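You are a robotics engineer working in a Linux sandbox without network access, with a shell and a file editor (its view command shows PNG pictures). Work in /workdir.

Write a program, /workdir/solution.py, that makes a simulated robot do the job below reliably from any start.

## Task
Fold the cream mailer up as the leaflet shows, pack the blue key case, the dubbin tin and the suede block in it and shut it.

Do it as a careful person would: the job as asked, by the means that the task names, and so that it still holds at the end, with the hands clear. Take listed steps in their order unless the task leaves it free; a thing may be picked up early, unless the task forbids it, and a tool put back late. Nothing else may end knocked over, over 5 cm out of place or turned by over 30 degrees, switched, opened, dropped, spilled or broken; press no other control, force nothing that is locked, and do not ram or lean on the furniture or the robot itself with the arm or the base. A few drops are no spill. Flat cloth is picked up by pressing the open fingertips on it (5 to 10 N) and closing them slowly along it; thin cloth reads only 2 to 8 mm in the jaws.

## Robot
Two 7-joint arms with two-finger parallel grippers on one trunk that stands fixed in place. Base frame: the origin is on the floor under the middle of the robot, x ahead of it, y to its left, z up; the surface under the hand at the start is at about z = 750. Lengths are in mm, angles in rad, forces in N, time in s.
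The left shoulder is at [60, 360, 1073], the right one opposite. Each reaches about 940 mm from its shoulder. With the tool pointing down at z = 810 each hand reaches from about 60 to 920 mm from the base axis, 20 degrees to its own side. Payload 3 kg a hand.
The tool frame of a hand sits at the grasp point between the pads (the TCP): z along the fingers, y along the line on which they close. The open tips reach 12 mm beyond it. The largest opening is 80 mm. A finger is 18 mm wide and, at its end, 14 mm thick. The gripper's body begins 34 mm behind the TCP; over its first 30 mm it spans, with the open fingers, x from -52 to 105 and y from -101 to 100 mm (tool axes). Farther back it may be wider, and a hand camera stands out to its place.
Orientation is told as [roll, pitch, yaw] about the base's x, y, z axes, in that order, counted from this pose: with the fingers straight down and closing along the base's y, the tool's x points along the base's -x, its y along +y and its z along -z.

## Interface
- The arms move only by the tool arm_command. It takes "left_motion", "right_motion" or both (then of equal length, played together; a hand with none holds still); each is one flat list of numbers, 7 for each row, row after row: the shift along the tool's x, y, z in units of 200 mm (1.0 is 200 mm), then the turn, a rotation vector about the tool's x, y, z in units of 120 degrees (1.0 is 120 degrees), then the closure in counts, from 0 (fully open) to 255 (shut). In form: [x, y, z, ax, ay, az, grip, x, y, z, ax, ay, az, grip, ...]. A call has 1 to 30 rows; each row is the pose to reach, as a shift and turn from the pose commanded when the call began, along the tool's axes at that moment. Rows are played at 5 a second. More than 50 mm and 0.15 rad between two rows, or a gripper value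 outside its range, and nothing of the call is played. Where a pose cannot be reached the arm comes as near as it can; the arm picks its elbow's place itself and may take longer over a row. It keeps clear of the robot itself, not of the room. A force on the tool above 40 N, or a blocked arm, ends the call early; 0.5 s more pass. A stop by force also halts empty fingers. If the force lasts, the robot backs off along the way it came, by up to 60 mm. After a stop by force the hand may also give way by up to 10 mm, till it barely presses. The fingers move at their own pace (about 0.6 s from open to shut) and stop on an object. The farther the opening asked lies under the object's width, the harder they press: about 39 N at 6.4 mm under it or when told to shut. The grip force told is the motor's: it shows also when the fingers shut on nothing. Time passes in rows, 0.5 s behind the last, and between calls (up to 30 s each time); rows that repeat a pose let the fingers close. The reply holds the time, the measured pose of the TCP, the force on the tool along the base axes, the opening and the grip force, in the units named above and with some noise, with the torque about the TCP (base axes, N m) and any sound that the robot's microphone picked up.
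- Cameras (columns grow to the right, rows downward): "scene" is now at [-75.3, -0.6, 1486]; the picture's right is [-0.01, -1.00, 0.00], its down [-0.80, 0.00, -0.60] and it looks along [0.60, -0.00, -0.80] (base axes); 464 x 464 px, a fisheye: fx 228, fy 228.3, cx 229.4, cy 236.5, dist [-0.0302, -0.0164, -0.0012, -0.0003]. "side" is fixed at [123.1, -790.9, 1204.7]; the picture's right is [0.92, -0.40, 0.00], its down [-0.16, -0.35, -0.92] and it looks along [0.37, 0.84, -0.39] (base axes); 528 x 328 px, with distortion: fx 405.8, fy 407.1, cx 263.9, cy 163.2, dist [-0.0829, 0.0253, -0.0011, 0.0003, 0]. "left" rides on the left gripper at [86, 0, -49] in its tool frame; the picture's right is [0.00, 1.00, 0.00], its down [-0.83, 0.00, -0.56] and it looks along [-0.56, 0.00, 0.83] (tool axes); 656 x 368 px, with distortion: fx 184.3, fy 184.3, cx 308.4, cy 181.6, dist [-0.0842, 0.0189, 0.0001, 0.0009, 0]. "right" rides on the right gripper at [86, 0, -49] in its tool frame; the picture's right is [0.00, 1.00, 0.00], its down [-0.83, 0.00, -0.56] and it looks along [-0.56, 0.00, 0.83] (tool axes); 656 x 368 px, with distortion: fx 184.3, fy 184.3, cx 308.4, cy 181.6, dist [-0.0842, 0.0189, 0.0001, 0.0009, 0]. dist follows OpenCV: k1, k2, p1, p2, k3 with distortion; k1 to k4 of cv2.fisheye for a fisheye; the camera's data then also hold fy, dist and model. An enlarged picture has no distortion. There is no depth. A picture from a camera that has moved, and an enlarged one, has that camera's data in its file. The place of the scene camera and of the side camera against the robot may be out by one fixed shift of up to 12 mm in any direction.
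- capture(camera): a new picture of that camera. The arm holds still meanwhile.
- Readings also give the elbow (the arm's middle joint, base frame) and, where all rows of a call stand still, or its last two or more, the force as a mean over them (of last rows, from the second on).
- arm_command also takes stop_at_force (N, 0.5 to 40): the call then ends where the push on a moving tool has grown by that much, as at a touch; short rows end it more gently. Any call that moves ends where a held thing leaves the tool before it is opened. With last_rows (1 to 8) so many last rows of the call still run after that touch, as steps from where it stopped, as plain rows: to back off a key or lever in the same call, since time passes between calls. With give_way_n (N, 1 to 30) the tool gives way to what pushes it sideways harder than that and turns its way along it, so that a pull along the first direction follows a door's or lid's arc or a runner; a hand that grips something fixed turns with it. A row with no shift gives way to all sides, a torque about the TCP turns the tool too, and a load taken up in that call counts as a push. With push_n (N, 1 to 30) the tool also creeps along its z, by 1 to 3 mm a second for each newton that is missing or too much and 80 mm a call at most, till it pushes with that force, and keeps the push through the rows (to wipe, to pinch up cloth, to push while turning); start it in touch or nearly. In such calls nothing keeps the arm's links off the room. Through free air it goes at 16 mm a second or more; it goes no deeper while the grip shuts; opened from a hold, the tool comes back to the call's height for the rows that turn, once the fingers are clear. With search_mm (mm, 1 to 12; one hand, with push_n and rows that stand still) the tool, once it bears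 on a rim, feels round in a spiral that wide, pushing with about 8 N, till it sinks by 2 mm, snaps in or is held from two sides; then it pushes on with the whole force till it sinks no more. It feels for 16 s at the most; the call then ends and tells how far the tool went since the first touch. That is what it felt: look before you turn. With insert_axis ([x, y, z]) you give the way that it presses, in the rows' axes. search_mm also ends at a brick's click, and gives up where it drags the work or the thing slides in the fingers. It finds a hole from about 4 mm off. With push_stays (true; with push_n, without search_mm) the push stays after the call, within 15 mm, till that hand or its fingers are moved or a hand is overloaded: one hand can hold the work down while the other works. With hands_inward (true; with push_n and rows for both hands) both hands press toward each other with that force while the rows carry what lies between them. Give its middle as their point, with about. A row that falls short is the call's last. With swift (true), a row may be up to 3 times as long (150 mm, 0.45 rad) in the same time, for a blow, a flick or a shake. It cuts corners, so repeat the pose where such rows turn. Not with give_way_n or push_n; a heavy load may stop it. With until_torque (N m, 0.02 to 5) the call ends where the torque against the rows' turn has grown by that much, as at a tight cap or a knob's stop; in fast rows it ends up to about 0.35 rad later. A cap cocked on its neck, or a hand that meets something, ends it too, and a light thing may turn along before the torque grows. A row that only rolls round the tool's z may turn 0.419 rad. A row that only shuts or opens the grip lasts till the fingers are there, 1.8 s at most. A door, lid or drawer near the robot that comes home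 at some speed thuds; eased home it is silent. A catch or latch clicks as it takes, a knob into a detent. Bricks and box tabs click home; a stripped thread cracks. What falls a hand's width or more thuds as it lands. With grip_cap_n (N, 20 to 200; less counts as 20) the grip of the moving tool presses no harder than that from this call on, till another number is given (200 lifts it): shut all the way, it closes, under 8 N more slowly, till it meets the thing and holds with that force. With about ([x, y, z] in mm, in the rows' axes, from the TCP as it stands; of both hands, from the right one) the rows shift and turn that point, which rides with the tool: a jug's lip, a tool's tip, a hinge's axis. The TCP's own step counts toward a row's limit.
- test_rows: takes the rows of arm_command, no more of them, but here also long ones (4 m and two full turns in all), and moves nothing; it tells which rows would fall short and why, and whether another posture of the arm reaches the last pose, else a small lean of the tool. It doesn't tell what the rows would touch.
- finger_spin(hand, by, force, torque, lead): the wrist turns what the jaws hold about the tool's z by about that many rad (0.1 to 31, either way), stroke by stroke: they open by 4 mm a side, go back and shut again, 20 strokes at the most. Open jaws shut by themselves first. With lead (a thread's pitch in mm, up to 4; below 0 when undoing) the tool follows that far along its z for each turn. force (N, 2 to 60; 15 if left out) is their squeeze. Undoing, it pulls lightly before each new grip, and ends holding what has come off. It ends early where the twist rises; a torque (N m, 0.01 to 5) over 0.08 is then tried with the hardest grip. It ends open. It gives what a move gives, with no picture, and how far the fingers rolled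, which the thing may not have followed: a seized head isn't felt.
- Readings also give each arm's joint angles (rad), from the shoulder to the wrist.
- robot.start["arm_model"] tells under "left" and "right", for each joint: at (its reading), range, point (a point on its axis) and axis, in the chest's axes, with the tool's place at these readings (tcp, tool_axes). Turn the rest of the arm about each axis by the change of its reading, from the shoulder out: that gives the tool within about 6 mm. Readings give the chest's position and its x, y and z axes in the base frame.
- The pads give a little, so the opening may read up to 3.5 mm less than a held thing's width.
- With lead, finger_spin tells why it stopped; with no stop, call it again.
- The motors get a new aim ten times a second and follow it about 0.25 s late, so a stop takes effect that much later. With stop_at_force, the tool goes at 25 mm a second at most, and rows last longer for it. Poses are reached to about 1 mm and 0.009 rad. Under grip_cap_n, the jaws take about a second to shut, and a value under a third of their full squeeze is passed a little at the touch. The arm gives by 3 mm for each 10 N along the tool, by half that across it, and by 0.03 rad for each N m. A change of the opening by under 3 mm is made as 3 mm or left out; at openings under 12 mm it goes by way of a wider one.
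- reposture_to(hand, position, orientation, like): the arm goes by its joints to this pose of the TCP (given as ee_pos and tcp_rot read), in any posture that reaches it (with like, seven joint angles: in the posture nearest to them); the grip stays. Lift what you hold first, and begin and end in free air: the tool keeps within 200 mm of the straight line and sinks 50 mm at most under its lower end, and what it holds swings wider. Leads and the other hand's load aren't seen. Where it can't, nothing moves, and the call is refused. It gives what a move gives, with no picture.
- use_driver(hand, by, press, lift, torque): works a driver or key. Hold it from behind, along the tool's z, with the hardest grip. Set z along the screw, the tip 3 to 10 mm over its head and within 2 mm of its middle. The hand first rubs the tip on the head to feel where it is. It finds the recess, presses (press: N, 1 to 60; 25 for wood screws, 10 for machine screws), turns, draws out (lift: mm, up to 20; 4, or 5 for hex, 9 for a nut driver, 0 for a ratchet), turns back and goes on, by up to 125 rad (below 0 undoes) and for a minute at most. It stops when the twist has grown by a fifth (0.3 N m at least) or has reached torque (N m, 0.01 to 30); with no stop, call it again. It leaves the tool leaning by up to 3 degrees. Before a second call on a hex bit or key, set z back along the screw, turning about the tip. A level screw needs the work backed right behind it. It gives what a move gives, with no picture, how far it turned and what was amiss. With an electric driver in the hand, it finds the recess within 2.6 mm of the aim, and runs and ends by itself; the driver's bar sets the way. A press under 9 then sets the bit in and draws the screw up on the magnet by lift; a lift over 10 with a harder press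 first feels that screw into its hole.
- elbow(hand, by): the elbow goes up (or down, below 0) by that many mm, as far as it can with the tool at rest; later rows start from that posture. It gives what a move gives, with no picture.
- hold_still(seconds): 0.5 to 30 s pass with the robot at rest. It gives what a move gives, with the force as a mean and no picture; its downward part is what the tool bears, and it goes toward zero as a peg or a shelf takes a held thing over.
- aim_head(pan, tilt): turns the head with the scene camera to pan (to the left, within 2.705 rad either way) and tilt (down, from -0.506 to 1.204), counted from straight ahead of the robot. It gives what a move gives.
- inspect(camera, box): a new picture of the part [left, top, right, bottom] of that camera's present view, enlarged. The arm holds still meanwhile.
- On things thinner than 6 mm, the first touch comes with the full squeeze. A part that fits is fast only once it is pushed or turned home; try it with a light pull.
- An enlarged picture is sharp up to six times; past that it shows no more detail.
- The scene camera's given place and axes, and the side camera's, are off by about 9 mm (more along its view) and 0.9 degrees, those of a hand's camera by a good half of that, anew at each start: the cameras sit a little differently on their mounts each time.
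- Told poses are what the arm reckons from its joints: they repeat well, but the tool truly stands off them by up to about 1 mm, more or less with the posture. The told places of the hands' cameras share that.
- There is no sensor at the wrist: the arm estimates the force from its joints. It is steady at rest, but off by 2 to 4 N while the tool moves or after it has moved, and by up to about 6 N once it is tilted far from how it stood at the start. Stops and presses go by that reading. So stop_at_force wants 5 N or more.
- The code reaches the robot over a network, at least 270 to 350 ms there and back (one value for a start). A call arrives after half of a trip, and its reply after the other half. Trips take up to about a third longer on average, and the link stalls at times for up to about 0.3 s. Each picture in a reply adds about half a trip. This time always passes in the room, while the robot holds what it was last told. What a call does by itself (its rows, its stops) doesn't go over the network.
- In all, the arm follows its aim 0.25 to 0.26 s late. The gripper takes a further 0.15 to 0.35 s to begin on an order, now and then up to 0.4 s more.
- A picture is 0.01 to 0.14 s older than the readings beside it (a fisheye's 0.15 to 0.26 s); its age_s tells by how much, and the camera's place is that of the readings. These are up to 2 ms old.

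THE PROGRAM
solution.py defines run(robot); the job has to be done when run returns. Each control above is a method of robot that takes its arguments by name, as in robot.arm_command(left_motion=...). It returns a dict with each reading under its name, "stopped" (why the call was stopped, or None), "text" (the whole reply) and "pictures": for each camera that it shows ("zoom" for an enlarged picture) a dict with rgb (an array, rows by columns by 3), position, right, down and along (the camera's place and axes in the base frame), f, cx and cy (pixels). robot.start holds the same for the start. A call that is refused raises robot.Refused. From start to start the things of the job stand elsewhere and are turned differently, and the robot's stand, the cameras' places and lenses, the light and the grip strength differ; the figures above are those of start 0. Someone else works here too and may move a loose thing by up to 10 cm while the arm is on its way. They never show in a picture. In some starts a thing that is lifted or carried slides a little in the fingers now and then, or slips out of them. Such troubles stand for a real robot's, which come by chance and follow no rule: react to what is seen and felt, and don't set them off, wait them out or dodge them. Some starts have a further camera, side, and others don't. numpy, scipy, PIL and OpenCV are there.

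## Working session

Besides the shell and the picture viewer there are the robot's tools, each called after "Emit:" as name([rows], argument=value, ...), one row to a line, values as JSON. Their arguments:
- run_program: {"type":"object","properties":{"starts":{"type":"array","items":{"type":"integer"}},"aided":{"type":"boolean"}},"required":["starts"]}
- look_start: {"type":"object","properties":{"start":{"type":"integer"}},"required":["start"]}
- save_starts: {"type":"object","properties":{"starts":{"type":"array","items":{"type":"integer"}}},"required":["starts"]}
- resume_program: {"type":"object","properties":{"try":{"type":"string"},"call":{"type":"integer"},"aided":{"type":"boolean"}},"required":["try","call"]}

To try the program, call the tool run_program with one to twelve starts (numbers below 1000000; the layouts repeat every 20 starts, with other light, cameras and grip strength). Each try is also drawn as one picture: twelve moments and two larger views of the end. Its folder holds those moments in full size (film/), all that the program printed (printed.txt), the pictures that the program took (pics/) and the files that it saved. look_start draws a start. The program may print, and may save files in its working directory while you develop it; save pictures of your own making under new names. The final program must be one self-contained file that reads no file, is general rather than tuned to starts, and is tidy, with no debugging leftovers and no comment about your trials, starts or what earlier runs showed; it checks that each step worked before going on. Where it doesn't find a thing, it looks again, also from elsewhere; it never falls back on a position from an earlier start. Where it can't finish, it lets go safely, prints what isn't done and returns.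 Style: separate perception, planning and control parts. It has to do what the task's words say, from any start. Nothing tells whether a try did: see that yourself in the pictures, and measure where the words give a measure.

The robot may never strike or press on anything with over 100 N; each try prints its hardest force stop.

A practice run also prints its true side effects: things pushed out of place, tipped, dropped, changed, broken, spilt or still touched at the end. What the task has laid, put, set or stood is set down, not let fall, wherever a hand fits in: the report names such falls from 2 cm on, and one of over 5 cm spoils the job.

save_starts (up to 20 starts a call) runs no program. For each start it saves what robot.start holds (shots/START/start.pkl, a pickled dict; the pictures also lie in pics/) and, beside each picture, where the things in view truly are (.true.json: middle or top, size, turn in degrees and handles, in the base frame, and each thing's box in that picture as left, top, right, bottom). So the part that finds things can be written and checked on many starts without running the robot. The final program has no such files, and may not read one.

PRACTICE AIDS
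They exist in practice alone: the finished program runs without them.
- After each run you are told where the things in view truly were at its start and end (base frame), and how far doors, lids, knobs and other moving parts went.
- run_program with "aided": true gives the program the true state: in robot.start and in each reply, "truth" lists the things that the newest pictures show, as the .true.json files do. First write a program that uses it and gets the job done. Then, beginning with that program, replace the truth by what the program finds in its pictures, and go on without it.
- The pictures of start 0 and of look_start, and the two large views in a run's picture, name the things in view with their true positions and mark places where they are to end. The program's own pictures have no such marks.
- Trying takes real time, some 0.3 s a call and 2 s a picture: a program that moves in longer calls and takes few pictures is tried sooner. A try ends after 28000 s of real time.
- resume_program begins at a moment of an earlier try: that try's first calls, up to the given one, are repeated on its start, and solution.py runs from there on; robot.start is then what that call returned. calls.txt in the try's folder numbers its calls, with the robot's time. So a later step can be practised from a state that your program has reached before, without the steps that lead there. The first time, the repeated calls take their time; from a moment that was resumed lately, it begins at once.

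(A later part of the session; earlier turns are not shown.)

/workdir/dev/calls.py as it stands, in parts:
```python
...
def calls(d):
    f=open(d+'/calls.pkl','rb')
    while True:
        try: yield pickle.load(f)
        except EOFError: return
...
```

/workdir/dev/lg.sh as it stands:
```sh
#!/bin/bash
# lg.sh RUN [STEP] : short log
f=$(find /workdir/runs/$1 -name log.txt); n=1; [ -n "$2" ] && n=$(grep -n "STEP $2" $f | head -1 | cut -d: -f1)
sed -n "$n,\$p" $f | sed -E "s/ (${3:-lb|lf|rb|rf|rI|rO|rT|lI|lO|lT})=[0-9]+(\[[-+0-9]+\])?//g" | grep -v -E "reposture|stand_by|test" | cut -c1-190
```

```bash
cd /workdir; ls runs/062_start99; sh dev/lg.sh 062_start99 2 | head -70 | cut -c1-220
```

```text
calls.pkl
calls.txt
film
film.png
log.txt
pics
printed.txt
solution.py
state1.pkl
state10.pkl
state2.pkl
state3.pkl
state4.pkl
state5.pkl
state6.pkl
state7.pkl
state8.pkl
state9.pkl
== STEP 2 stand the front wall up (call 40)
#43 88s lift:1933 R(14.9 -65.8 148.8)(1 2 -0) w79.6 | (-1 -1 1) y-1 t0  
   look 1s s0.87 at (535.2 36.5 82.6) err (0.2 -0.3 0.4) 
#47 96s lever:1908 R(-34.6 -76.6 2.8)(-3 2 16) w76.0 | (0 3 1) y-1 t0  
#48 98s lever:1913 R(-34.5 -76.8 1.8)(-2 5 23) w76.1 g2 | (0 3 1) y-1 t0  
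#49 99s lever:1913 R(-34.5 -76.6 1.8)(-2 3 24) w76.0 | (0 3 1) y-1 t0  
#50 100s lever:1913 R(-34.5 -76.5 2.0)(-3 2 26) w75.7 | (0 3 1) y-1 t0  
#51 101s lever:1913 R(-34.5 -76.5 2.1)(-2 2 26) w75.7 | (0 3 1) y-1 t0  
#52 103s lever:1913 R(-34.5 -76.4 2.1)(-1 -0 25) w75.5 | (0 3 1) y-1 t0  
#53 104s lever:1916 R(-34.5 -76.4 2.3)(1 -1 24) w75.0 g16 | (0 3 1) y-1 t0  
#54 106s lever:1922 R(-34.4 -72.7 13.6)(-2 -1 24) w70.1 | (0 3 1) y-1 t0  
#55 109s lever:1926 R(15.0 -66.3 149.5)(0 2 -1) w77.6 | (-1 6 1) y-1 t0  
   look 1s s0.86 at (529.4 36.5 82.2) err (0.1 -0.4 0.1) 
#61 121s lift:1933 R(15.0 -66.6 149.2)(-0 1 0) w77.6 | (-0 0 1) y-0 t0  
   look 1s s0.86 at (529.5 36.5 82.2) err (0.1 -0.4 0.1) 
#65 130s lever:1908 R(-34.5 -76.8 2.6)(-3 6 14) w78.1 g2 | (0 3 1) y-0 t0  
#66 131s lever:1913 R(-34.3 -76.9 2.1)(-4 5 23) w78.1 g2 | (0 3 1) y-0 t0  
#67 132s lever:1913 R(-34.4 -76.8 2.1)(-4 4 25) w77.9 | (0 3 1) y-0 t0  
#68 133s lever:1913 R(-34.4 -76.7 2.2)(-1 2 25) w77.8 | (0 3 1) y-0 t0  
#69 135s lever:1913 R(-34.5 -76.6 1.7)(-0 2 26) w77.6 | (0 3 1) y-0 t0  
#70 136s lever:1913 R(-34.4 -76.4 2.1)(1 -1 25) w77.4 | (0 3 1) y-0 t0  
#71 137s lever:1916 R(-34.3 -76.8 3.9)(1 -0 1) w74.5 g2 | (-1 11 2) y1 t0  !! stopped in row 2 (right hand): the force on the tool passed its limit at 40 N (the reading
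#72 139s back_off:1643 R(-34.1 -76.6 8.0)(1 2 0) w80.0 | (-0 12 2) y1 t0  
#73 141s back_off:1643 R(-36.0 -76.6 148.4)(2 2 0) w80.0 | (-0 12 2) y1 t0  
   look 11s s0.84 at (518.1 37.4 82.9) err (-0.2 -0.2 0.1)
#80 163s lift:1933 R(15.7 -65.9 149.2)(2 3 0) w80.0 | (1 0 2) y0 t0  
   look 1s s0.87 at (518.5 37.7 82.8) err (0.1 -0.5 0.1)
#84 171s lever:1908 R(-35.2 -77.0 3.0)(-4 5 17) w76.4 | (-0 4 1) y0 t0  
#85 172s lever:1913 R(-35.0 -76.8 2.0)(-2 1 22) w76.1 | (1 4 1) y0 t0  
#86 174s lever:1913 R(-35.0 -76.9 1.9)(-3 1 25) w76.2 | (1 4 1) y0 t0  
#87 175s lever:1913 R(-35.0 -76.9 1.9)(-2 2 25) w76.2 | (1 4 1) y0 t0  
#88 176s lever:1913 R(-35.0 -76.8 2.0)(-4 -0 28) w76.0 | (1 4 1) y0 t0  
#89 179s lever:1916 R(-34.8 -76.6 2.2)(-1 0 27) w75.1 g12 | (1 4 1) y0 t0  
#90 181s lever:1922 R(-34.2 -75.1 13.2)(2 -0 2) w74.9 | (1 5 2) y0 t0  !! stopped in row 6 (right hand): the force on the tool passed its limit at 40 N (the reading
#91 182s back_off:1643 R(-34.2 -74.8 17.4)(1 1 -1) w80.0 | (1 5 2) y0 t0  
#92 184s back_off:1643 R(-35.5 -59.0 155.8)(3 1 0) w80.0 | (1 5 2) y0 t0  
   look 11s s0.83 at (514.1 39.2 82.7) err (-0.0 -0.1 -0.1) 
#99 206s lift:1933 R(14.9 -68.1 149.3)(1 0 -0) w80.0 | (-0 0 2) y0 t0  
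   look 1s s0.87 at (514.3 39.2 82.7) err (0.0 -0.3 -0.1) 
#103 214s lever:1908 R(-35.1 -77.6 2.8)(-3 2 14) w76.1 | (0 3 1) y0 t0  
#104 215s lever:1913 R(-34.7 -77.8 1.8)(-5 3 24) w76.3 | (0 3 1) y0 t0  
#105 216s lever:1913 R(-34.7 -77.9 1.8)(-4 3 25) w76.4 | (0 3 1) y0 t0  
#106 218s lever:1913 R(-34.7 -77.6 2.3)(-0 -0 24) w76.0 | (0 3 1) y0 t0  
#107 219s lever:1913 R(-34.8 -77.7 1.9)(-1 1 24) w76.1 | (0 3 1) y0 t0  
#108 220s lever:1913 R(-34.8 -77.6 2.2)(-0 -1 24) w75.8 | (0 3 1) y0 t0  
#109 222s lever:1916 R(-35.2 -77.4 2.5)(2 1 1) w74.9 | (-0 7 2) y0 t0  !! stopped in row 1 (right hand): the force on the tool passed its limit at 40 N (the reading
#110 223s back_off:1643 R(-35.6 -77.2 7.4)(1 2 -0) w80.0 | (-0 7 2) y0 t0  
#111 225s back_off:1643 R(-35.7 -78.1 148.2)(-0 1 -2) w80.0 | (-0 7 2) y0 t0  
   look 11s s0.84 at (507.2 39.8 82.7) err (0.1 -0.2 -0.1)
#118 247s lift:1933 R(15.6 -65.0 149.2)(2 3 1) w80.0 | (0 0 2) y0 t0  
   look 1s s0.86 at (507.8 40.3 82.7) err (0.6 -0.7 -0.1)
#122 255s lever:1908 R(-35.3 -77.5 2.7)(-4 6 17) w76.6 g2 | (-1 3 1) y-1 t0  
#123 256s lever:1913 R(-35.0 -77.4 2.0)(-3 2 21) w76.2 | (-1 3 1) y-1 t0  
#124 258s lever:1913 R(-34.9 -77.5 1.8)(-5 2 24) w76.3 | (-1 3 1) y-1 t0  
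#125 259s lever:1913 R(-35.0 -77.3 2.0)(-2 1 24) w76.0 | (-1 3 1) y-1 t0  
#126 260s lever:1916 R(-34.6 -77.6 2.5)(1 2 5) w75.2 | (-0 6 1) y-1 t0  !! stopped in row 1 (right hand): the force on the tool passed its limit at 40 N (the reading
#127 262s back_off:1643 R(-35.0 -77.4 8.0)(2 1 2) w80.0 | (-0 6 2) y-1 t0  
#128 264s back_off:1643 R(-36.4 -78.4 147.8)(0 1 -1) w80.0 | (-0 6 2) y-1 t0  
   look 11s s0.84 at (502.0 40.6 82.5) err (0.1 -0.2 0.3) lT=-2
#135 286s lift:1933 R(14.2 -64.0 148.3)(1 0 -1) w80.0 | (0 0 2) y-1 t0  
   look 1s s0.86 at (502.4 40.9 82.5) err (0.4 -0.6 0.3) lT=-2
#139 294s lever:1908 R(-34.2 -77.2 2.6)(-3 5 15) w76.4 | (-0 3 1) y-0 t0  
#140 296s lever:1913 R(-34.2 -76.9 1.6)(-2 4 25) w76.6 g2 | (-0 3 1) y-0 t0  
#141 297s lever:1913 R(-34.1 -76.8 1.9)(0 2 23) w76.2 | (-0 3 1) y-0 t0  
#142 298s lever:1913 R(-34.2 -76.8 2.0)(-1 3 25) w76.2 | (-0 3 1) y-0 t0  
#143 299s lever:1913 R(-34.1 -76.7 2.0)(-1 1 27) w76.0 | (-0 3 1) y-0 t0  
#144 301s lever:1913 R(-34.1 -76.7 1.9)(-1 1 26) w76.0 | (-0 3 1) y-0 t0  
#145 302s lever:1916 R(-35.1 -75.1 2.0)(-4 3 7) w71.9 | (-1 9 1) y-0 t0  !! stopped in row 2 (right hand): the force on the tool passed its limit at 40 N (the reading
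#146 303s back_off:1643 R(-35.0 -75.1 8.3)(1 2 -1) w80.0 | (-1 10 2) y-0 t0  
#147 305s back_off:1643 R(-34.9 -77.5 147.5)(1 1 0) w80.0 | (-1 10 2) y-0 t0  
```

```bash
cd /workdir; grep -n "passed its limit" runs/062_start99/log.txt | cut -c1-420 | head -10; for d in runs/06[0-2]_start*; do n=$(grep -c "passed its limit" $d/log.txt); [ $n -gt 0 ] && echo $d $n $(grep "passed its limit" $d/log.txt | awk '{print $3}' | tr '\n' ' '); done; cat dev/aid.py | head -80
```

```text
53:#71 137s lever:1916 R(-34.3 -76.8 3.9)(1 -0 1) w74.5 g2 | (-1 11 2) y1 t0  !! stopped in row 2 (right hand): the force on the tool passed its limit at 40 N (the reading
66:#90 181s lever:1922 R(-34.2 -75.1 13.2)(2 -0 2) w74.9 | (1 5 2) y0 t0  !! stopped in row 6 (right hand): the force on the tool passed its limit at 40 N (the reading
79:#109 222s lever:1916 R(-35.2 -77.4 2.5)(2 1 1) w74.9 | (-0 7 2) y0 t0  !! stopped in row 1 (right hand): the force on the tool passed its limit at 40 N (the reading
90:#126 260s lever:1916 R(-34.6 -77.6 2.5)(1 2 5) w75.2 | (-0 6 1) y-1 t0  !! stopped in row 1 (right hand): the force on the tool passed its limit at 40 N (the reading
103:#145 302s lever:1916 R(-35.1 -75.1 2.0)(-4 3 7) w71.9 | (-1 9 1) y-0 t0  !! stopped in row 2 (right hand): the force on the tool passed its limit at 40 N (the reading
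113:#161 340s lever:1916 R(-33.6 -77.5 2.7)(1 -1 0) w72.1 | (-1 8 2) y1 t0  !! stopped in row 3 (right hand): the force on the tool passed its limit at 40 N (the reading
129:#183 385s lever:1926 R(-33.3 -71.8 19.8)(1 2 6) w71.8 | (-0 6 1) y-1 t0 F=4 !! stopped in row 2 (right hand): the force on the tool passed its limit at 40 N (the reading
139:#198 413s lever:1916 R(-34.5 -77.4 2.7)(2 -0 1) w77.0 | (-0 7 2) y-0 t0 F=4 !! stopped in row 3 (right hand): the force on the tool passed its limit at 40 N (the reading
357:#505 1053s lock:2095 R(88.7 -8.9 19.8)(-1 -2 4) w15.5 g2 | (1 0 1) y1 t0 F=82 lb=73 lf=84 rI=102 rO=89 rT=70 rb=89 rf=89 !! stopped in row 5 (right hand): the force on the tool passed its limit at 42 N (the reading
401:#558 1185s lock:2095 L(-88.0 -8.9 19.6)(-1 -1 7) w15.4 | (0 1 2) y-0 t0 F=89 lI=100 lO=89 lT=72 lb=89 lf=89 rI=93 rO=89 rT=86 rb=89 rf=89 !! stopped in row 6 (left hand): the force on the tool passed its limit at 40 N (the readings
runs/062_start82 1 sweep:2044
runs/062_start85 1 lever:1926
runs/062_start86 2 lever:1908 crease:2005
runs/062_start87 1 roll_and_lock:2114
runs/062_start96 1 lever:1908
runs/062_start97 2 lever:1926 crease:2005
runs/062_start99 11 lever:1916 lever:1922 lever:1916 lever:1916 lever:1916 lever:1916 lever:1926 lever:1916 lock:2095 lock:2095 lock:2095


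# ---------------------------------------------------------------- development aid
import pickle, sys, time, base64, traceback
TRUE_NAMES={'back wall':'back','front wall':'front','lid':'lid','tuck flap':'tuck'}
SHORT={'back':'B','front':'F','lid':'L','tuck':'T'}
for _s in HANDS:
    for _a,_b,_c in (('inner wall','inner','I'),('outer wall','outer','O'),('wall top','top','T'),('lid wing','wing','W'),('back ear','back ear','b'),('front ear','front ear','f')):
        TRUE_NAMES[f'{_s} {_a}']=f'{_s} {_b}'; SHORT[f'{_s} {_b}']=_s[0]+_c
LOG=open('log.txt','w'); CALLS=open('calls.pkl','wb')
def log(*a): print(*a,file=LOG,flush=True)
def fm(a,d=0): return '('+' '.join('%.*f'%(d,x) for x in a)+')'
class Spy:
    def __init__(s,robot):
        s.r=robot; s.start=robot.start; s.Refused=robot.Refused; s.n=CALL0; s.true={}; s.fresh={}; s.job=None; s.t=0; s.note(robot.start)
    def note(s,r):
        s.t=r.get('time_s',s.t)
        s.fresh={}
        for t in r.get('truth',[]) or []:
            n=t['name'].replace('cream mailer','').strip(); s.fresh[TRUE_NAMES.get(n,n)]=t
        s.true.update(s.fresh)
    def __getattr__(s,name):
        def call(**kw):
            if name in('arm_command','reposture_to'): before=(dict(s.job.arms.told),{h:np.array(s.job.arms.posture(h)) for h in HANDS})
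            r=getattr(s.r,name)(**kw); s.n+=1; s.note(r)
            if name in('arm_command','reposture_to'): pickle.dump((s.n,name,kw,{h:tuple(a) for h,a in before[0].items()},before[1],{k:v for k,v in r.items() if k not in('pictures','truth')}),CALLS); CALLS.flush()
            if name=='test_rows' and 'short' in r['text']: log('#%d test'%s.n,r['text'][:170])
            if name=='reposture_to': log('#%d %.0fs reposture'%(s.n,s.t),kw['hand'],fm(np.degrees(before[1][kw['hand']])),fm(np.degrees(kw['like'])),fm(np.degrees(r[kw['hand']+'_joint angles'])),r['stopped'] or '')
            if name=='arm_command':
                f=sys._getframe(1); tags=[]
                while f:
                    if f.f_code.co_name not in ('attempt','play','travel','call','set_out','prepare','pinch','<lambda>','until','run','_run','press','send') and f.f_globals is globals(): tags.append('%s:%d'%(f.f_code.co_name,f.f_lineno))
                    f=f.f_back
                m=s.job.mailer or Frame(0,0,0); o=''
                for h in HANDS:
                    if h+'_motion' in kw or abs(r[h+'_contact_force'][2])>8:
                        R=Rotation.from_euler('xyz',r[h+'_tcp_rot']).as_matrix()@tool(180)
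                        o+=' %s%s%s w%.1f'%(h[0].upper(),fm(m.to_local(np.array(r[h+'_ee_pos'])+12*R[:,2]),1),fm(np.array(r[h+'_contact_force'])@m.axes),r[h+'_grip_width'])+(' g%.0f'%r[h+'_finger_force'] if r[h+'_finger_force']>1.5 else '')
                        q=np.array(r[h+'_joint angles']); g=s.job.arms.models[h].ranges; mg=np.degrees(np.minimum(q-g[0],g[1]-q))
                        if mg.min()<10: o+=' j%d:%d'%(mg.argmin()+1,mg.min())
                tm=s.fresh.get('')
                if tm: o+=' | %s y%.0f t%s'%(fm(m.to_local(tm['centre'])),wrap(tm['yaw']-m.yaw),tm['tilt'])
                o+=' '+' '.join('%s=%d'%(SHORT[n],s.fresh[n]['now']) for n in SHORT if n in s.fresh and abs(s.fresh[n]['now'])>.9)
                ex=[l[:150] for l in r['text'].split('\n') if any(k in l for k in ('heard','sound','leant','out of reach'))]
                log('#%d %.0fs %s%s'%(s.n,s.t,tags[0] if tags else '',o),*ex,('!! '+r['stopped'][:90]) if r['stopped'] else '')
            return r
        return call
    def mailer(s,old):
        m=s.true['']; PV={'back':(0,56.5),'front':(0,-56.5),'left outer':(-93.2,0),'right outer':(93.2,0)}
        ok=[n for n in PV if n in s.true and s.stamp(n)]
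        A=np.array([(0,0)]+[PV[n] for n in ok],float); B=np.array([m['centre'][:2]]+[s.true[n]['pivot'][:2] for n in ok],float); a=A-A.mean(0); b=B-B.mean(0); y=m['yaw']
        if len(A)>3: y+=np.clip(wrap(np.degrees(np.arctan2((a[:,0]*b[:,1]-a[:,1]*b[:,0]).sum(),(a*b).sum()))-y),-.5,.5)*.6
        o=B.mean(0)-turn(Z,y)[:2,:2]@A.mean(0)
        return Mailer(o[0],o[1],y,{n:(float(s.true[n]['now']) if n in s.true else old.folds[n]) for n in PANELS})
    def stamp(s,n): return n in s.now
def dump(tag,**k):
    pickle.dump(k,open('%03d_%s.pkl'%(SPY.n,tag),'wb'))
def pack_views(views):
    return [(v.camera,{k:(cv2.imencode('.png',x)[1] if k=='rgb' else x) for k,x in v.picture.items()},[tuple(h) for h in v.hands]) for v in views]
_view=Eyes.view
def view(self,camera,picture):
    SPY.now=getattr(SPY,'now',set())|set(SPY.fresh); return _view(self,camera,picture)
Eyes.view=view
def plain(m): return (m.x,m.y,m.yaw,dict(m.folds))
def show_fit(tag,est,true):
    log('   %s at %s'%(tag,fm((est.x,est.y,est.yaw),1)),*(['err',fm((*true.to_local(est.origin)[:2],wrap(est.yaw-true.yaw)),1)] if true else []),' '.join('%s=%d'%(SHORT[n],est.folds[n])+('[%+d]'%(est.folds[n]-true.folds[n]) if true and n in SPY.now and abs(est.folds[n]-true.folds[n])>2.5 else '') for n in SHORT if abs(est.folds[n])>1.5 or true and abs(true.folds[n])>2.5))
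_fit,_calibrate,_locate,_look,_closeup=fit_mailer,calibrate,Job.locate,Job.look,Eyes.closeup
def look(self,*a,**k):
    SPY.now=set(); _look(self,*a,**k)
def closeup(self,*a,**k):
    SPY.view=_closeup(self,*a,**k); return SPY.view
def fit_mailer(guess,views,loose):
    true=SPY.mailer(guess) if '' in SPY.true else None
    t=time.process_time(); est=true if CHEAT else _fit(guess,views,loose)
    if SAVE: dump('look',guess=plain(guess),loose=loose,views=pack_views(views),true=true and plain(true),fresh=SPY.now,raw=SPY.true,mounts=SPY.job.eyes.mounts,est=plain(est))
    show_fit('look %.0fs s%.2f'%(time.process_time()-t,share_shown(est,views)),est,None if CHEAT else true); return est
def calibrate(blank,views):
    true=SPY.mailer(blank) if '' in SPY.true else None
    if SAVE: dump('calib',guess=plain(blank),views=pack_views(views),true=true and plain(true),raw=SPY.true,overview=pack_views([SPY.job.eyes.wholes['scene'][0]]))
    est=_calibrate(blank,views)
```

```bash
cd /workdir; cat > /tmp/c1.py <<'EOF'
import pickle,sys,numpy as np
def load(d):
    f=open(f'/workdir/runs/{d}/calls.pkl','rb'); out={}
    while True:
        try: c=pickle.load(f); out[c[0]]=c
        except EOFError: return out
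C=load(sys.argv[1])
for n in map(int,sys.argv[2:]):
    _,name,kw,told,q,r=C[n]
    h='right' if 'right_motion' in kw else 'left'
    m=np.array(kw[h+'_motion']).reshape(-1,7)
    print(n,{k:v for k,v in kw.items() if 'motion' not in k}); print(np.round(m*[200,200,200,120,120,120,1],2)); print(r['text'][:900]); print(np.round(np.degrees(q[h])))
EOF
python3 /tmp/c1.py 062_start99 70 71 109
```

```text
70 {}
[[ 0.    0.55 -0.52  0.43  0.   -0.   12.75]
 [ 0.    0.55 -0.52  0.43  0.   -0.   12.75]]
time_s: 135.9
left_ee_pos: [479.9, 300.2, 1149.5]
left_tcp_rot: [0.002, -0.26, -1.573]
left_contact_force: [-0.3, 2.3, 0.5]
left_wrist_torque: [-0.13, 0.09, 0.06]
left_grip_width: 80.0
left_finger_force: 0.1
left_joint angles: [0.079, -0.435, -0.038, 2.33, 0.258, 1.243, -1.613]
left_elbow: [2.2, 368.1, 1394.1]
right_ee_pos: [600.7, -8.1, 764.1]
right_tcp_rot: [0.017, -0.007, 1.437]
right_contact_force: [1.3, 1.1, 24.7]
right_wrist_torque: [-0.35, 0.79, -0.16]
right_grip_width: 77.4
right_finger_force: 0.0
right_joint angles: [0.442, 0.766, 0.138, 1.792, -0.14, 0.602, -0.78]
right_elbow: [307.1, -230.9, 1244.0]
right joints allow a turn about the tool's z of: [3.491, -3.316]
chest position: [-0.5, -0.1, 1073.1]
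chest axes: [[1.0, 0.0, 0.0004], [0.0, 1.0, 0.0], [-0.0004, 0.0, 1.0]]
head pan, tilt: [0.002, 0.93]
[ 25.  44.   8. 102.  -8.  35. -45.]
71 {'grip_cap_n': 20}
[[ 0.    0.    0.05  0.   -0.   -0.   21.04]
 [ 0.    0.    0.1   0.   -0.   -0.   21.04]
 [ 0.    0.    0.15  0.   -0.   -0.   21.04]
 [ 0.    0.    0.2   0.   -0.   -0.   21.04]]
time_s: 137.1
left_ee_pos: [480.6, 300.4, 1149.3]
left_tcp_rot: [0.002, -0.26, -1.573]
left_contact_force: [-0.5, 2.9, 1.1]
left_wrist_torque: [-0.09, 0.0, 0.09]
left_grip_width: 80.0
left_finger_force: 0.1
left_joint angles: [0.079, -0.435, -0.038, 2.33, 0.258, 1.243, -1.613]
left_elbow: [2.2, 368.1, 1394.1]
right_ee_pos: [601.1, -8.1, 765.9]
right_tcp_rot: [0.021, -0.007, 1.44]
right_contact_force: [0.2, 1.1, 0.9]
right_wrist_torque: [-0.29, -0.02, -0.15]
right_grip_width: 74.5
right_finger_force: 1.9
right_joint angles: [0.436, 0.763, 0.141, 1.792, -0.14, 0.607, -0.785]
right_elbow: [306.1, -232.0, 1245.0]
right joints allow a turn about the tool's z of: [3.491, -3.316]
chest position: [0.1, -0.1, 1073.1]
chest axes: [[1.0, 0.0, -0.0002], [0.0, 1.0, 0.0], [0.0002, 0.0, 1.0]]
head pan, tilt: [0.002, 0.93]
stops so far: 1, the hardest at 40 N
stopped in row 2 (right hand): the force on 
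[ 25.  44.   8. 103.  -8.  34. -45.]
109 {'grip_cap_n': 20}
[[ 0.    0.    0.05  0.   -0.    0.   26.14]
 [ 0.    0.    0.1  -0.    0.    0.   26.14]
 [ 0.    0.    0.15 -0.    0.    0.   26.14]
 [ 0.    0.    0.2  -0.    0.    0.   26.14]]
time_s: 221.7
left_ee_pos: [480.2, 300.5, 1149.3]
left_tcp_rot: [0.002, -0.26, -1.573]
left_contact_force: [0.0, 1.0, -1.5]
left_wrist_torque: [-0.18, 0.09, 0.09]
left_grip_width: 80.0
left_finger_force: 0.2
left_joint angles: [0.079, -0.435, -0.04, 2.33, 0.257, 1.244, -1.611]
left_elbow: [2.2, 368.1, 1394.1]
right_ee_pos: [586.9, -5.6, 764.5]
right_tcp_rot: [0.025, -0.007, 1.448]
right_contact_force: [-0.9, 1.9, 1.1]
right_wrist_torque: [-0.3, -0.23, -0.12]
right_grip_width: 74.9
right_finger_force: 0.7
right_joint angles: [0.513, 0.738, 0.077, 1.836, -0.054, 0.585, -0.833]
right_elbow: [294.9, -220.0, 1251.1]
right joints allow a turn about the tool's z of: [3.491, -3.316]
chest position: [-0.1, 0.0, 1073.1]
chest axes: [[1.0, 0.0, 0.0], [0.0, 1.0, 0.0], [0.0, 0.0, 1.0]]
head pan, tilt: [0.002, 0.93]
stops so far: 3, the hardest at 40 N
stopped in row 1 (right hand): the force on the t
[ 30.  42.   4. 105.  -3.  33. -47.]
```

```bash
cd /workdir; cat > /tmp/c2.py <<'EOF'
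exec(open('/tmp/c1.py').read().split('C=load')[0])
C=load(sys.argv[1])
for n,c in C.items():
    r=c[5]
    if r['stopped'] and 'force' in r['stopped']: print(n,r['stopped'])
EOF
python3 /tmp/c2.py 062_start99; sh dev/lg.sh 062_start99 2 | sed -n 70,130p | cut -c1-120; for d in runs/0[4-6]*_start{19,39,59,79}; do [ -d $d ] && echo $d $(grep "passed its limit" $d/log.txt | awk '{print $3}' | tr '\n' ' '); done
```

```text
71 stopped in row 2 (right hand): the force on the tool passed its limit at 40 N (the readings are from after the stop); the commanded pose is now the measured one
90 stopped in row 6 (right hand): the force on the tool passed its limit at 40 N (the readings are from after the stop); the commanded pose is now the measured one
109 stopped in row 1 (right hand): the force on the tool passed its limit at 40 N (the readings are from after the stop); the commanded pose is now the measured one
126 stopped in row 1 (right hand): the force on the tool passed its limit at 40 N (the readings are from after the stop); the commanded pose is now the measured one
145 stopped in row 2 (right hand): the force on the tool passed its limit at 40 N (the readings are from after the stop); the commanded pose is now the measured one
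161 stopped in row 3 (right hand): the force on the tool passed its limit at 40 N (the readings are from after the stop); the commanded pose is now the measured one
183 stopped in row 2 (right hand): the force on the tool passed its limit at 40 N (the readings are from after the stop); the commanded pose is now the measured one
198 stopped in row 3 (right hand): the force on the tool passed its limit at 40 N (the readings are from after the stop); the commanded pose is now the measured one
505 stopped in row 5 (right hand): the force on the tool passed its limit at 42 N (the readings are from after the stop); the commanded pose is now the measured one
558 stopped in row 6 (left hand): the force on the tool passed its limit at 40 N (the readings are from after the stop); the commanded pose is now the measured one
569 stopped in row 6 (left hand): the force on the tool passed its limit at 40 N (the readings are from after the stop); the commanded pose is now the measured one
#147 305s back_off:1643 R(-34.9 -77.5 147.5)(1 1 0) w80.0 | (-1 10 2) y-0 t0  
   look 12s s0.85 at (492.0 41.4 82.4) err (0.0 -0.2 0.3)
#154 328s lift:1933 R(15.6 -65.5 149.4)(1 -1 1) w80.0 | (-0 -0 2) y-0 t0  
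   look 1s s0.87 at (492.2 41.5 82.4) err (0.2 -0.4 0.2)
#158 336s lever:1908 R(-34.4 -77.7 2.9)(-2 4 18) w76.4 g2 | (0 2 1) y-0 t0  
#159 338s lever:1913 R(-34.1 -77.8 2.0)(-5 3 25) w76.4 | (0 2 1) y-0 t0  
#160 339s lever:1913 R(-34.1 -77.7 2.1)(-3 1 25) w76.1 | (0 2 1) y-0 t0  
#161 340s lever:1916 R(-33.6 -77.5 2.7)(1 -1 0) w72.1 | (-1 8 2) y1 t0  !! stopped in row 3 (right hand): the force on t
#162 342s back_off:1643 R(-34.6 -77.9 7.6)(1 1 -1) w80.0 | (-1 8 2) y1 t0  
#163 344s back_off:1643 R(-35.0 -78.1 147.8)(1 2 -1) w80.0 | (-1 8 2) y1 t0  
   look 10s s0.86 at (484.1 42.3 82.6) err (-0.1 -0.1 -0.1)
#170 364s lift:1933 R(14.2 -66.2 148.5)(-0 0 0) w80.0 | (-0 0 2) y0 t0  
   look 1s s0.87 at (484.6 42.4 82.6) err (0.1 -0.6 -0.1)
#174 373s lever:1908 R(-34.1 -77.8 3.1)(-1 3 17) w76.2 | (0 3 1) y0 t0  
#175 374s lever:1913 R(-33.9 -77.7 1.8)(-3 2 23) w76.1 | (0 3 1) y0 t0  
#176 375s lever:1913 R(-33.8 -77.7 2.0)(-3 2 26) w76.2 | (0 3 1) y0 t0  
#177 376s lever:1913 R(-33.8 -77.7 2.0)(-3 2 26) w76.2 | (0 3 1) y0 t0  
#178 378s lever:1913 R(-33.8 -77.5 2.1)(0 0 24) w76.0 | (0 3 1) y0 t0  
#179 379s lever:1913 R(-33.8 -77.5 2.1)(-0 0 26) w76.0 | (0 3 1) y0 t0  
#180 381s lever:1916 R(-33.8 -77.3 1.9)(0 0 26) w74.6 g10 | (0 3 1) y0 t0  
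#181 383s lever:1922 R(-34.0 -75.2 13.2)(0 -4 26) w73.2 g5 | (0 3 1) y0 t0 F=20 
#182 384s lever:1922 R(-33.8 -71.8 17.4)(-1 -0 27) w68.0 | (0 3 1) y0 t0 F=4 
#183 385s lever:1926 R(-33.3 -71.8 19.8)(1 2 6) w71.8 | (-0 6 1) y-1 t0 F=4 !! stopped in row 2 (right hand): the force 
#184 388s lever:1926 R(14.8 -64.5 147.9)(1 -1 -0) w77.5 | (-2 8 1) y-1 t0 F=4 
   look 1s s0.87 at (477.0 41.9 82.2) err (0.2 -0.8 0.1) F=3
#190 400s lift:1933 R(14.5 -66.7 148.3)(2 -0 0) w77.5 | (0 1 1) y-0 t0 F=4 
   look 1s s0.87 at (477.1 42.2 82.2) err (0.5 -0.8 0.1) F=3
#194 408s lever:1908 R(-34.5 -77.4 2.7)(-3 3 17) w77.9 | (-0 2 1) y-0 t0 F=4 
#195 409s lever:1913 R(-34.7 -77.4 2.0)(-3 3 25) w77.9 g2 | (-0 2 1) y-0 t0 F=4 
#196 410s lever:1913 R(-34.7 -77.4 2.0)(-2 2 26) w77.8 | (-0 2 1) y-0 t0 F=4 
#197 412s lever:1913 R(-34.6 -77.4 2.0)(-3 2 26) w77.8 | (-0 2 1) y-0 t0 F=4 
#198 413s lever:1916 R(-34.5 -77.4 2.7)(2 -0 1) w77.0 | (-0 7 2) y-0 t0 F=4 !! stopped in row 3 (right hand): the force 
#199 414s back_off:1643 R(-34.1 -76.8 7.6)(1 -1 0) w80.0 | (-0 7 2) y-0 t0 F=4 
#200 416s back_off:1643 R(-35.6 -77.5 148.0)(1 0 0) w80.0 | (-0 7 2) y-0 t0 F=4 
   look 8s s0.85 at (469.9 42.7 82.5) err (0.2 -0.1 0.3) F=4 lT=-2[-2]
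#207 435s lift:1933 R(14.0 -65.4 148.1)(1 0 0) w80.0 | (0 -0 2) y-0 t0 F=4 
   look 1s s0.88 at (470.1 42.8 82.4) err (0.2 -0.3 0.2) F=3 lT=-2[-2]
#211 443s lever:1908 R(-34.8 -77.9 2.8)(-4 3 17) w76.4 | (-0 2 1) y-0 t0 F=4 
#212 444s lever:1913 R(-34.7 -77.8 2.5)(-5 2 24) w76.2 | (-0 2 1) y-0 t0 F=4 
#213 445s lever:1913 R(-34.7 -77.8 2.6)(-2 0 24) w76.0 | (-0 2 1) y-0 t0 F=4 
#214 447s lever:1913 R(-34.7 -77.8 2.5)(-2 0 26) w76.0 | (-0 2 1) y-0 t0 F=4 
#215 449s lever:1916 R(-34.7 -77.5 2.8)(-3 1 26) w75.5 g12 | (1 2 1) y-0 t0 F=4 
#216 451s lever:1922 R(-34.7 -75.4 14.2)(-2 -3 25) w73.8 g5 | (1 2 1) y-0 t0 F=25 
#217 452s lever:1922 R(-34.8 -72.8 19.9)(-0 -1 26) w71.8 g12 | (1 2 1) y-0 t0 F=34 
#218 454s lever:1922 R(-34.7 -70.2 23.9)(1 -2 26) w70.0 g5 | (1 2 1) y-0 t0 F=42 
#219 456s lever:1922 R(-34.7 -66.6 27.9)(0 -0 31) w67.3 g4 | (1 2 1) y-0 t0 F=51 
#220 459s lever:1926 R(14.4 -67.0 150.1)(1 -0 1) w77.8 | (-1 4 2) y-0 t0 F=22 
   look 1s s0.88 at (467.0 42.5 82.0) err (0.3 -0.6 0.2) F=21 lT=-2[-2]
#226 470s hook:1991 R(13.8 -66.0 148.4)(2 1 0) w77.8 | (-1 1 2) y-0 t0 F=22 
#227 477s hook:1992 R(-35.1 -57.3 30.4)(0 1 1) w2.8 g20 | (1 0 3) y-0 t1 B=1 F=87 
#228 479s hook:1992 R(-34.6 -58.2 27.2)(-6 4 22) w3.0 g21 | (1 0 1) y-0 t0 F=87 
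#229 485s hook:1993 R(-35.7 -62.8 75.5)(-0 1 0) w39.6 | (0 2 12) y-0 t5 F=59 
#230 486s hook:1994 R(15.1 -66.5 150.6)(2 2 -1) w79.6 | (1 1 2) y-0 t0 F=59 
   look 1s s0.79 at (466.4 44.5 82.4) err (0.2 -0.6 0.2) F=59 lT=-2[-2]
== STEP 3 stand the back wall up (call 233)
#237 499s draw:1957 R(15.8 -65.4 150.3)(1 -0 -1) w79.6 | (-1 0 2) y-0 t0 F=59 
   look 1s s0.78 at (466.1 44.2 82.3) err (-0.2 -0.4 0.1) F=58 lT=-2[-2]
#241 506s draw:1960 R(36.5 -56.9 35.4)(2 2 5) w2.5 g40 | (1 0 2) y-0 t0 F=90 
#242 512s draw:1962 R(-113.0 -174.8 35.5)(4 5 9) w2.5 g40 | (-66 -126 1) y-75 t0 F=89 
#243 514s draw:1966 R(33.8 -65.6 130.8)(-1 2 -2) w64.0 | (-1 0 2) y0 t0 F=59 
   look 1s s0.76 at (582.7 -38.3 6.8) err (0.8 0.6 -0.1) F=58 lT=-2[-2]
runs/045_start39 lever:1411 lever:1409
runs/046_start39 trial:1879 trial:1879 trial:1883 trial:1879
runs/047_start39 trial:1887 trial:1884 trial:1884 trial:1884 trial:1884
runs/053_start59 lever:1875 lever:1875 lever:1881 crease:1962
```

```bash
cd /workdir; ls -t dev | head -30; sed -n 80,140p dev/aid.py | cut -c1-260; sed -n '/def trial/,$p' runs/047_start39/solution.py | head -50
```

```text
lg.sh
aid.py
t_thing.py
things.pkl
mk_things.py
t_look.py
show.py
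t_res2.py
t_res.py
t_cal.py
ds.py
x_pry2.py
mock.py
x_pry.py
calls.py
reach.py
kin.py
t_survey.py
e9.py
lib.py
ops4.py
ops3.py
ops2.py
geo.py
ik.py
e8.py
e7.py
e6.py
e5.py
ops.py
    est=_calibrate(blank,views)
    show_fit('calib s%.2f'%share_shown(est,views),est,true); return est
def locate(self,name,camera='scene'):
    n=SPY.n; f=_locate(self,name,camera); t=SPY.true.get(name)
    if SAVE: dump('thing',name=name,views=pack_views([SPY.view]),raw=SPY.true,mailer=plain(self.mailer),est=(f.x,f.y,f.yaw))
    log('   %s by %s(%d) at %s'%(name,camera,SPY.n-n,fm((f.x,f.y,f.yaw))),*(['err',fm((f.x-t['centre'][0],f.y-t['centre'][1],(f.yaw-t['yaw']+90)%180-90),1),'z',t['centre'][2]-750,'tilt',t['tilt'],'local',fm(self.mailer.to_local(t['centre'])[:2])] if t else [])
Job.look,Job.locate,Eyes.closeup=look,locate,closeup
_let_go=Job.let_go
def let_go(self):
    log('TROUBLE',repr(sys.exc_info()[1])[:150]); print('trouble at',SPY.n,str(sys.exc_info()[1])[:60]); _let_go(self)
Job.let_go=let_go
def state(job):
    return dict(mailer=plain(job.mailer),locked=job.locked,bench=(job.bench.front,job.bench.right,job.bench.left,job.bench.foot),things={n:(t.x,t.y,t.yaw) for n,t in job.things.items()},
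        told={h:tuple(a) for h,a in job.arms.told.items()},mounts=job.eyes.mounts,true=SPY.true,reading={k:v for k,v in job.arms.reading.items() if k not in('pictures','truth')},
        wholes={c:({k:(x.shape if k=='rgb' else x) for k,x in v.picture.items()},a and tuple(a)) for c,(v,a) in job.eyes.wholes.items()})
def run(robot):
    global SPY
    SPY=Spy(robot); SPY.now=set()
    if STATE:
        st=pickle.loads(base64.b64decode(STATE)); pics={c:{**p,'rgb':np.zeros(p['rgb'],np.uint8)} for c,(p,a) in st['wholes'].items()}
        SPY.start={**st['reading'],'pictures':pics,'arm_model':robot.start.get('arm_model',st['arm_model'])}
    job=SPY.job=Job(SPY)
    if STATE:
        job.mailer=Mailer(*st['mailer']);job.locked=st.get("locked",set()); job.bench=Bench(*st['bench']); job.near,job.far=work_places(job.bench); job.arms.leaflet=job.bench.leaflet_points(); job.things={n:Frame(*t) for n,t in st['things'].items()}
        job.arms.told={h:Aim(*a) for h,a in st['told'].items()}; job.eyes.mounts=st['mounts']; SPY.true={**st['true'],**SPY.true}
        job.eyes.wholes={c:(View(c,pics[c]),a and Aim(*a)) for c,(p,a) in st['wholes'].items()}
        job.arms.clicks=2*len(job.locked)
        if st['over']:
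            job.arms.reading=SPY.hold_still(seconds=0.5); job.arms.told={h:job.arms.at(h) for h in HANDS}
            job.start_over()
    t0=time.time()
    for i,(name,step) in list(enumerate(job.steps()))[FIRST:LAST]:
        log('== STEP %d %s (call %d)'%(i,name,SPY.n))
        if i: pickle.dump((SPY.n,state(job)),open('state%d.pkl'%i,'wb'))
        try:
            if e:=attempt(job,step): log('FAILED',repr(e)); print('FAILED step',i,str(e)[:100],'call',SPY.n); return
        except Exception:
            log(traceback.format_exc()); print(traceback.format_exc()[-600:]); return
        if i==0: log('   bench',fm((job.bench.front,job.bench.right,job.bench.left,*job.bench.foot.ravel())),'near',fm((job.near.x,job.near.y)),'far %.0f'%job.far.x)
    pickle.dump((SPY.n,state(job)),open('state%d.pkl'%(i+1),'wb'))
    print('OK %.0f s, real %.0f s'%(SPY.t,time.time()-t0))
def trial(job,hand,flap,ze,force,squeeze,more,pre=1.0):
    out, crease, length, x = PRIED[flap]; width=min(80,length+18); rd=lambda k: job.arms.reading[hand.name+'_'+k]
    def at(gap,z,tilt): return aim((x,crease+out*(length+gap),z),tool(0,0,out*tilt),width,across=-out*width/2)
    def drop():
        a=hand.own(unplaced(job.mailer,job.arms.at(hand.name))); return out*a.axes[2,1]*(a.width+7)
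    st=[at(6,z,-3.5) for z in (25,7,7,4.5,3,1.8,0.6)]+[at(g,0.4,-3.5) for g in (4,2,0,-pre)]
    st+=[at(-pre,z,t) for z,t in ((0.2,-2.7),(-0.5,-1.5),(-2.5,-.5),(-4,0),(-4,0))]
    hand.play(st,grip_cap_n=200)
    ds=[]
    for _ in range(2):
        ds.append(drop()); held=hand.held; pivot=held.tcp+held.axes@(0,out*(held.width/2+7),12)
        hand.play([moved(swung(held,pivot,X,out*(drop()-(3-ze))*0.67),(hand.push-force)/2.3*Z)]*2)
    ds.append(drop()); f0=hand.push; tq=(np.array(rd('wrist_torque'))@job.mailer.axes)[0]
    hand.play([jaws(moved(hand.held,-0.05*r*Z),width-squeeze) for r in range(1,4)],grip_cap_n=20)
    gf=rd('finger_force'); f1=np.array(rd('contact_force'))@job.mailer.axes; w=hand.width; ds.append(drop())
    held=jaws(hand.held,hand.width); pivot=held.tcp+held.axes@(0,out*(held.width/2+11),9)
    hand.play([jaws(swung(held,pivot,X,out*t),held.width-more) for t in (2,6,10)])
    ang=lambda: SPY.fresh[flap]['now'] if flap in SPY.fresh else -99
    A=[ang()]; gf2=rd('finger_force'); f2=hand.push
    for s in (1.5,3):
        job.arms.reading=job.arms.robot.hold_still(seconds=s); A.append(ang())
    h=jaws(hand.held,hand.width+3); hand.play([moved(h,z*Z) for z in (4,10,16)]+[jaws(moved(h,30*Z),80)],grip_cap_n=200); job.arms.settle(hand.name)
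    return 'a=%s d=%s f=%.0f tq=%.2f gf=%.0f Fo=%.0f w=%.1f | f=%.0f gf=%.0f rest %.1f'%(fm(A,1),fm(ds,1),f0,tq,gf,f1[1]*out,w,f2,gf2,ang())
VAR=[dict(ze=.4,force=23,squeeze=5,more=4),dict(ze=.4,force=23,squeeze=8,more=7),dict(ze=0,force=23,squeeze=6,more=6),dict(ze=.4,force=28,squeeze=7,more=6),dict(ze=1.1,force=23,squeeze=5,more=4)]
def stand_front(self):
    hand=self.front_hand(self.mailer.yaw)
    hand.set_out([look_at_flap('front')],straddle_flap('front',0)[0])
    for rep in range(2):
        for i,v in enumerate(VAR):
            self.look(cameras=(hand.name,))
            try: res=trial(self,hand,'front',**v)
            except Blocked as e:
                res='BLOCKED '+str(e)[:40]; hand.back_off()
            log('TRIAL',i,res); hand.play([moved(look_at_flap('front'),-70*Z)]); self.arms.settle(hand.name)
Job.stand_front=stand_front
```

```bash
cd /workdir; cat > /tmp/c3.py <<'EOF'
exec(open('/tmp/c1.py').read().split('C=load')[0])
import glob,re
from scipy.spatial.transform import Rotation as Ro
for d in sorted(glob.glob('/workdir/runs/062_start*')):
    d=d.split('/')[-1]; C=load(d); k=0
    for n,c in C.items():
        if c[2].get('grip_cap_n')==20 and len(c[2].get('right_motion',c[2].get('left_motion')))==28 and n-1 in C:
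            h='right' if 'right_motion' in c[2] else 'left'; r=C[n-1][5]
            R=Ro.from_euler('xyz',r[h+'_tcp_rot']).as_matrix()@np.diag([-1,1,-1.])
            print(d[4:],n,h[0],np.round(r[h+'_ee_pos']),'az %4.0f lean %.1f tilt %.1f'%(np.degrees(np.arctan2(R[1,0],R[0,0])),np.degrees(R[2,0]),np.degrees(R[2,1])),np.round(np.array(r[h+'_contact_force'])@R),np.round(np.array(r[h+'_wrist_torque'])@R,2),np.round(np.degrees(r[h+'_joint angles'])).astype(int),'STOP' if c[5]['stopped'] else '')
            k+=1
            if k>=(4 if '99' in d else 1): break
EOF
python3 /tmp/c3.py
```

```text
start80 41 l [323.  40. 764.] az   67 lean -0.5 tilt 1.2 [  3.  -2. -24.] [-0.87  0.1  -0.01] [ 40  21   7 151 -19   7 -47] 
start81 44 r [ 352. -139.  764.] az  -63 lean -0.1 tilt -1.0 [  0.   3. -27.] [1.14 0.19 0.04] [ 34  18   1 160  -8   2 -74] 
start82 52 r [336.  59. 764.] az  -57 lean 0.0 tilt -1.0 [  3.   5. -27.] [ 1.   -0.03 -0.15] [ 40  29  13 134 -23  17 -50] 
start83 63 l [454.  32. 764.] az  128 lean -0.5 tilt 1.1 [  1.  -1. -26.] [-1.11  0.17 -0.19] [ 22  30  14 132 -25  19   6] 
start84 51 l [461. 106. 764.] az    1 lean 0.6 tilt 1.2 [ -3.  -4. -25.] [-1.04 -0.13  0.09] [  42   26   -7  140   17   13 -160] 
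start85 64 r [321.  -5. 764.] az  -66 lean -0.2 tilt -1.4 [  0.   3. -25.] [ 0.74  0.15 -0.14] [ 44  23   6 146 -17  10 -47] 
start86 70 r [343.  71. 764.] az  -79 lean -0.3 tilt -1.2 [  2.   4. -24.] [0.94 0.22 0.09] [ 37  31  16 131 -27  19 -24] 
start87 52 r [400.  47. 764.] az -106 lean -0.5 tilt -1.1 [  2.   3. -24.] [ 1.11 -0.01  0.14] [ 23  34  23 128 -35  24   1] 
start94 41 r [586. -63. 764.] az -113 lean -0.4 tilt 1.0 [  2.   1. -26.] [-1.11  0.12 -0.18] [ 25  39   4 113  -3  29 -36] 
start96 59 r [334.  24. 764.] az  -65 lean -0.1 tilt -0.9 [  3.   4. -27.] [1.15 0.18 0.22] [ 50  25   3 141  -7  13 -55] 
start97 52 r [327.  39. 764.] az  -91 lean -0.4 tilt -1.2 [  2.   2. -25.] [1.1  0.22 0.26] [ 35  28  17 138 -31  16 -10] 
start99 53 r [607.  -8. 764.] az  -97 lean -0.2 tilt 0.9 [  1.   0. -25.] [-0.67  0.34  0.05] [ 25  45   8 101  -9  35 -45] 
start99 71 r [601.  -8. 764.] az  -98 lean -0.4 tilt 1.0 [ -1.  -1. -25.] [-0.74  0.45  0.17] [ 25  44   8 103  -8  34 -45] STOP
start99 89 r [590.  -7. 764.] az  -97 lean -0.2 tilt 1.0 [  3.   0. -28.] [-0.96  0.21 -0.2 ] [ 23  43  11 104 -12  34 -43] 
start99 109 r [587.  -5. 764.] az  -97 lean -0.5 tilt 0.9 [ -0.  -1. -25.] [-0.88  0.21  0.01] [ 30  42   4 105  -3  33 -47] STOP
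```

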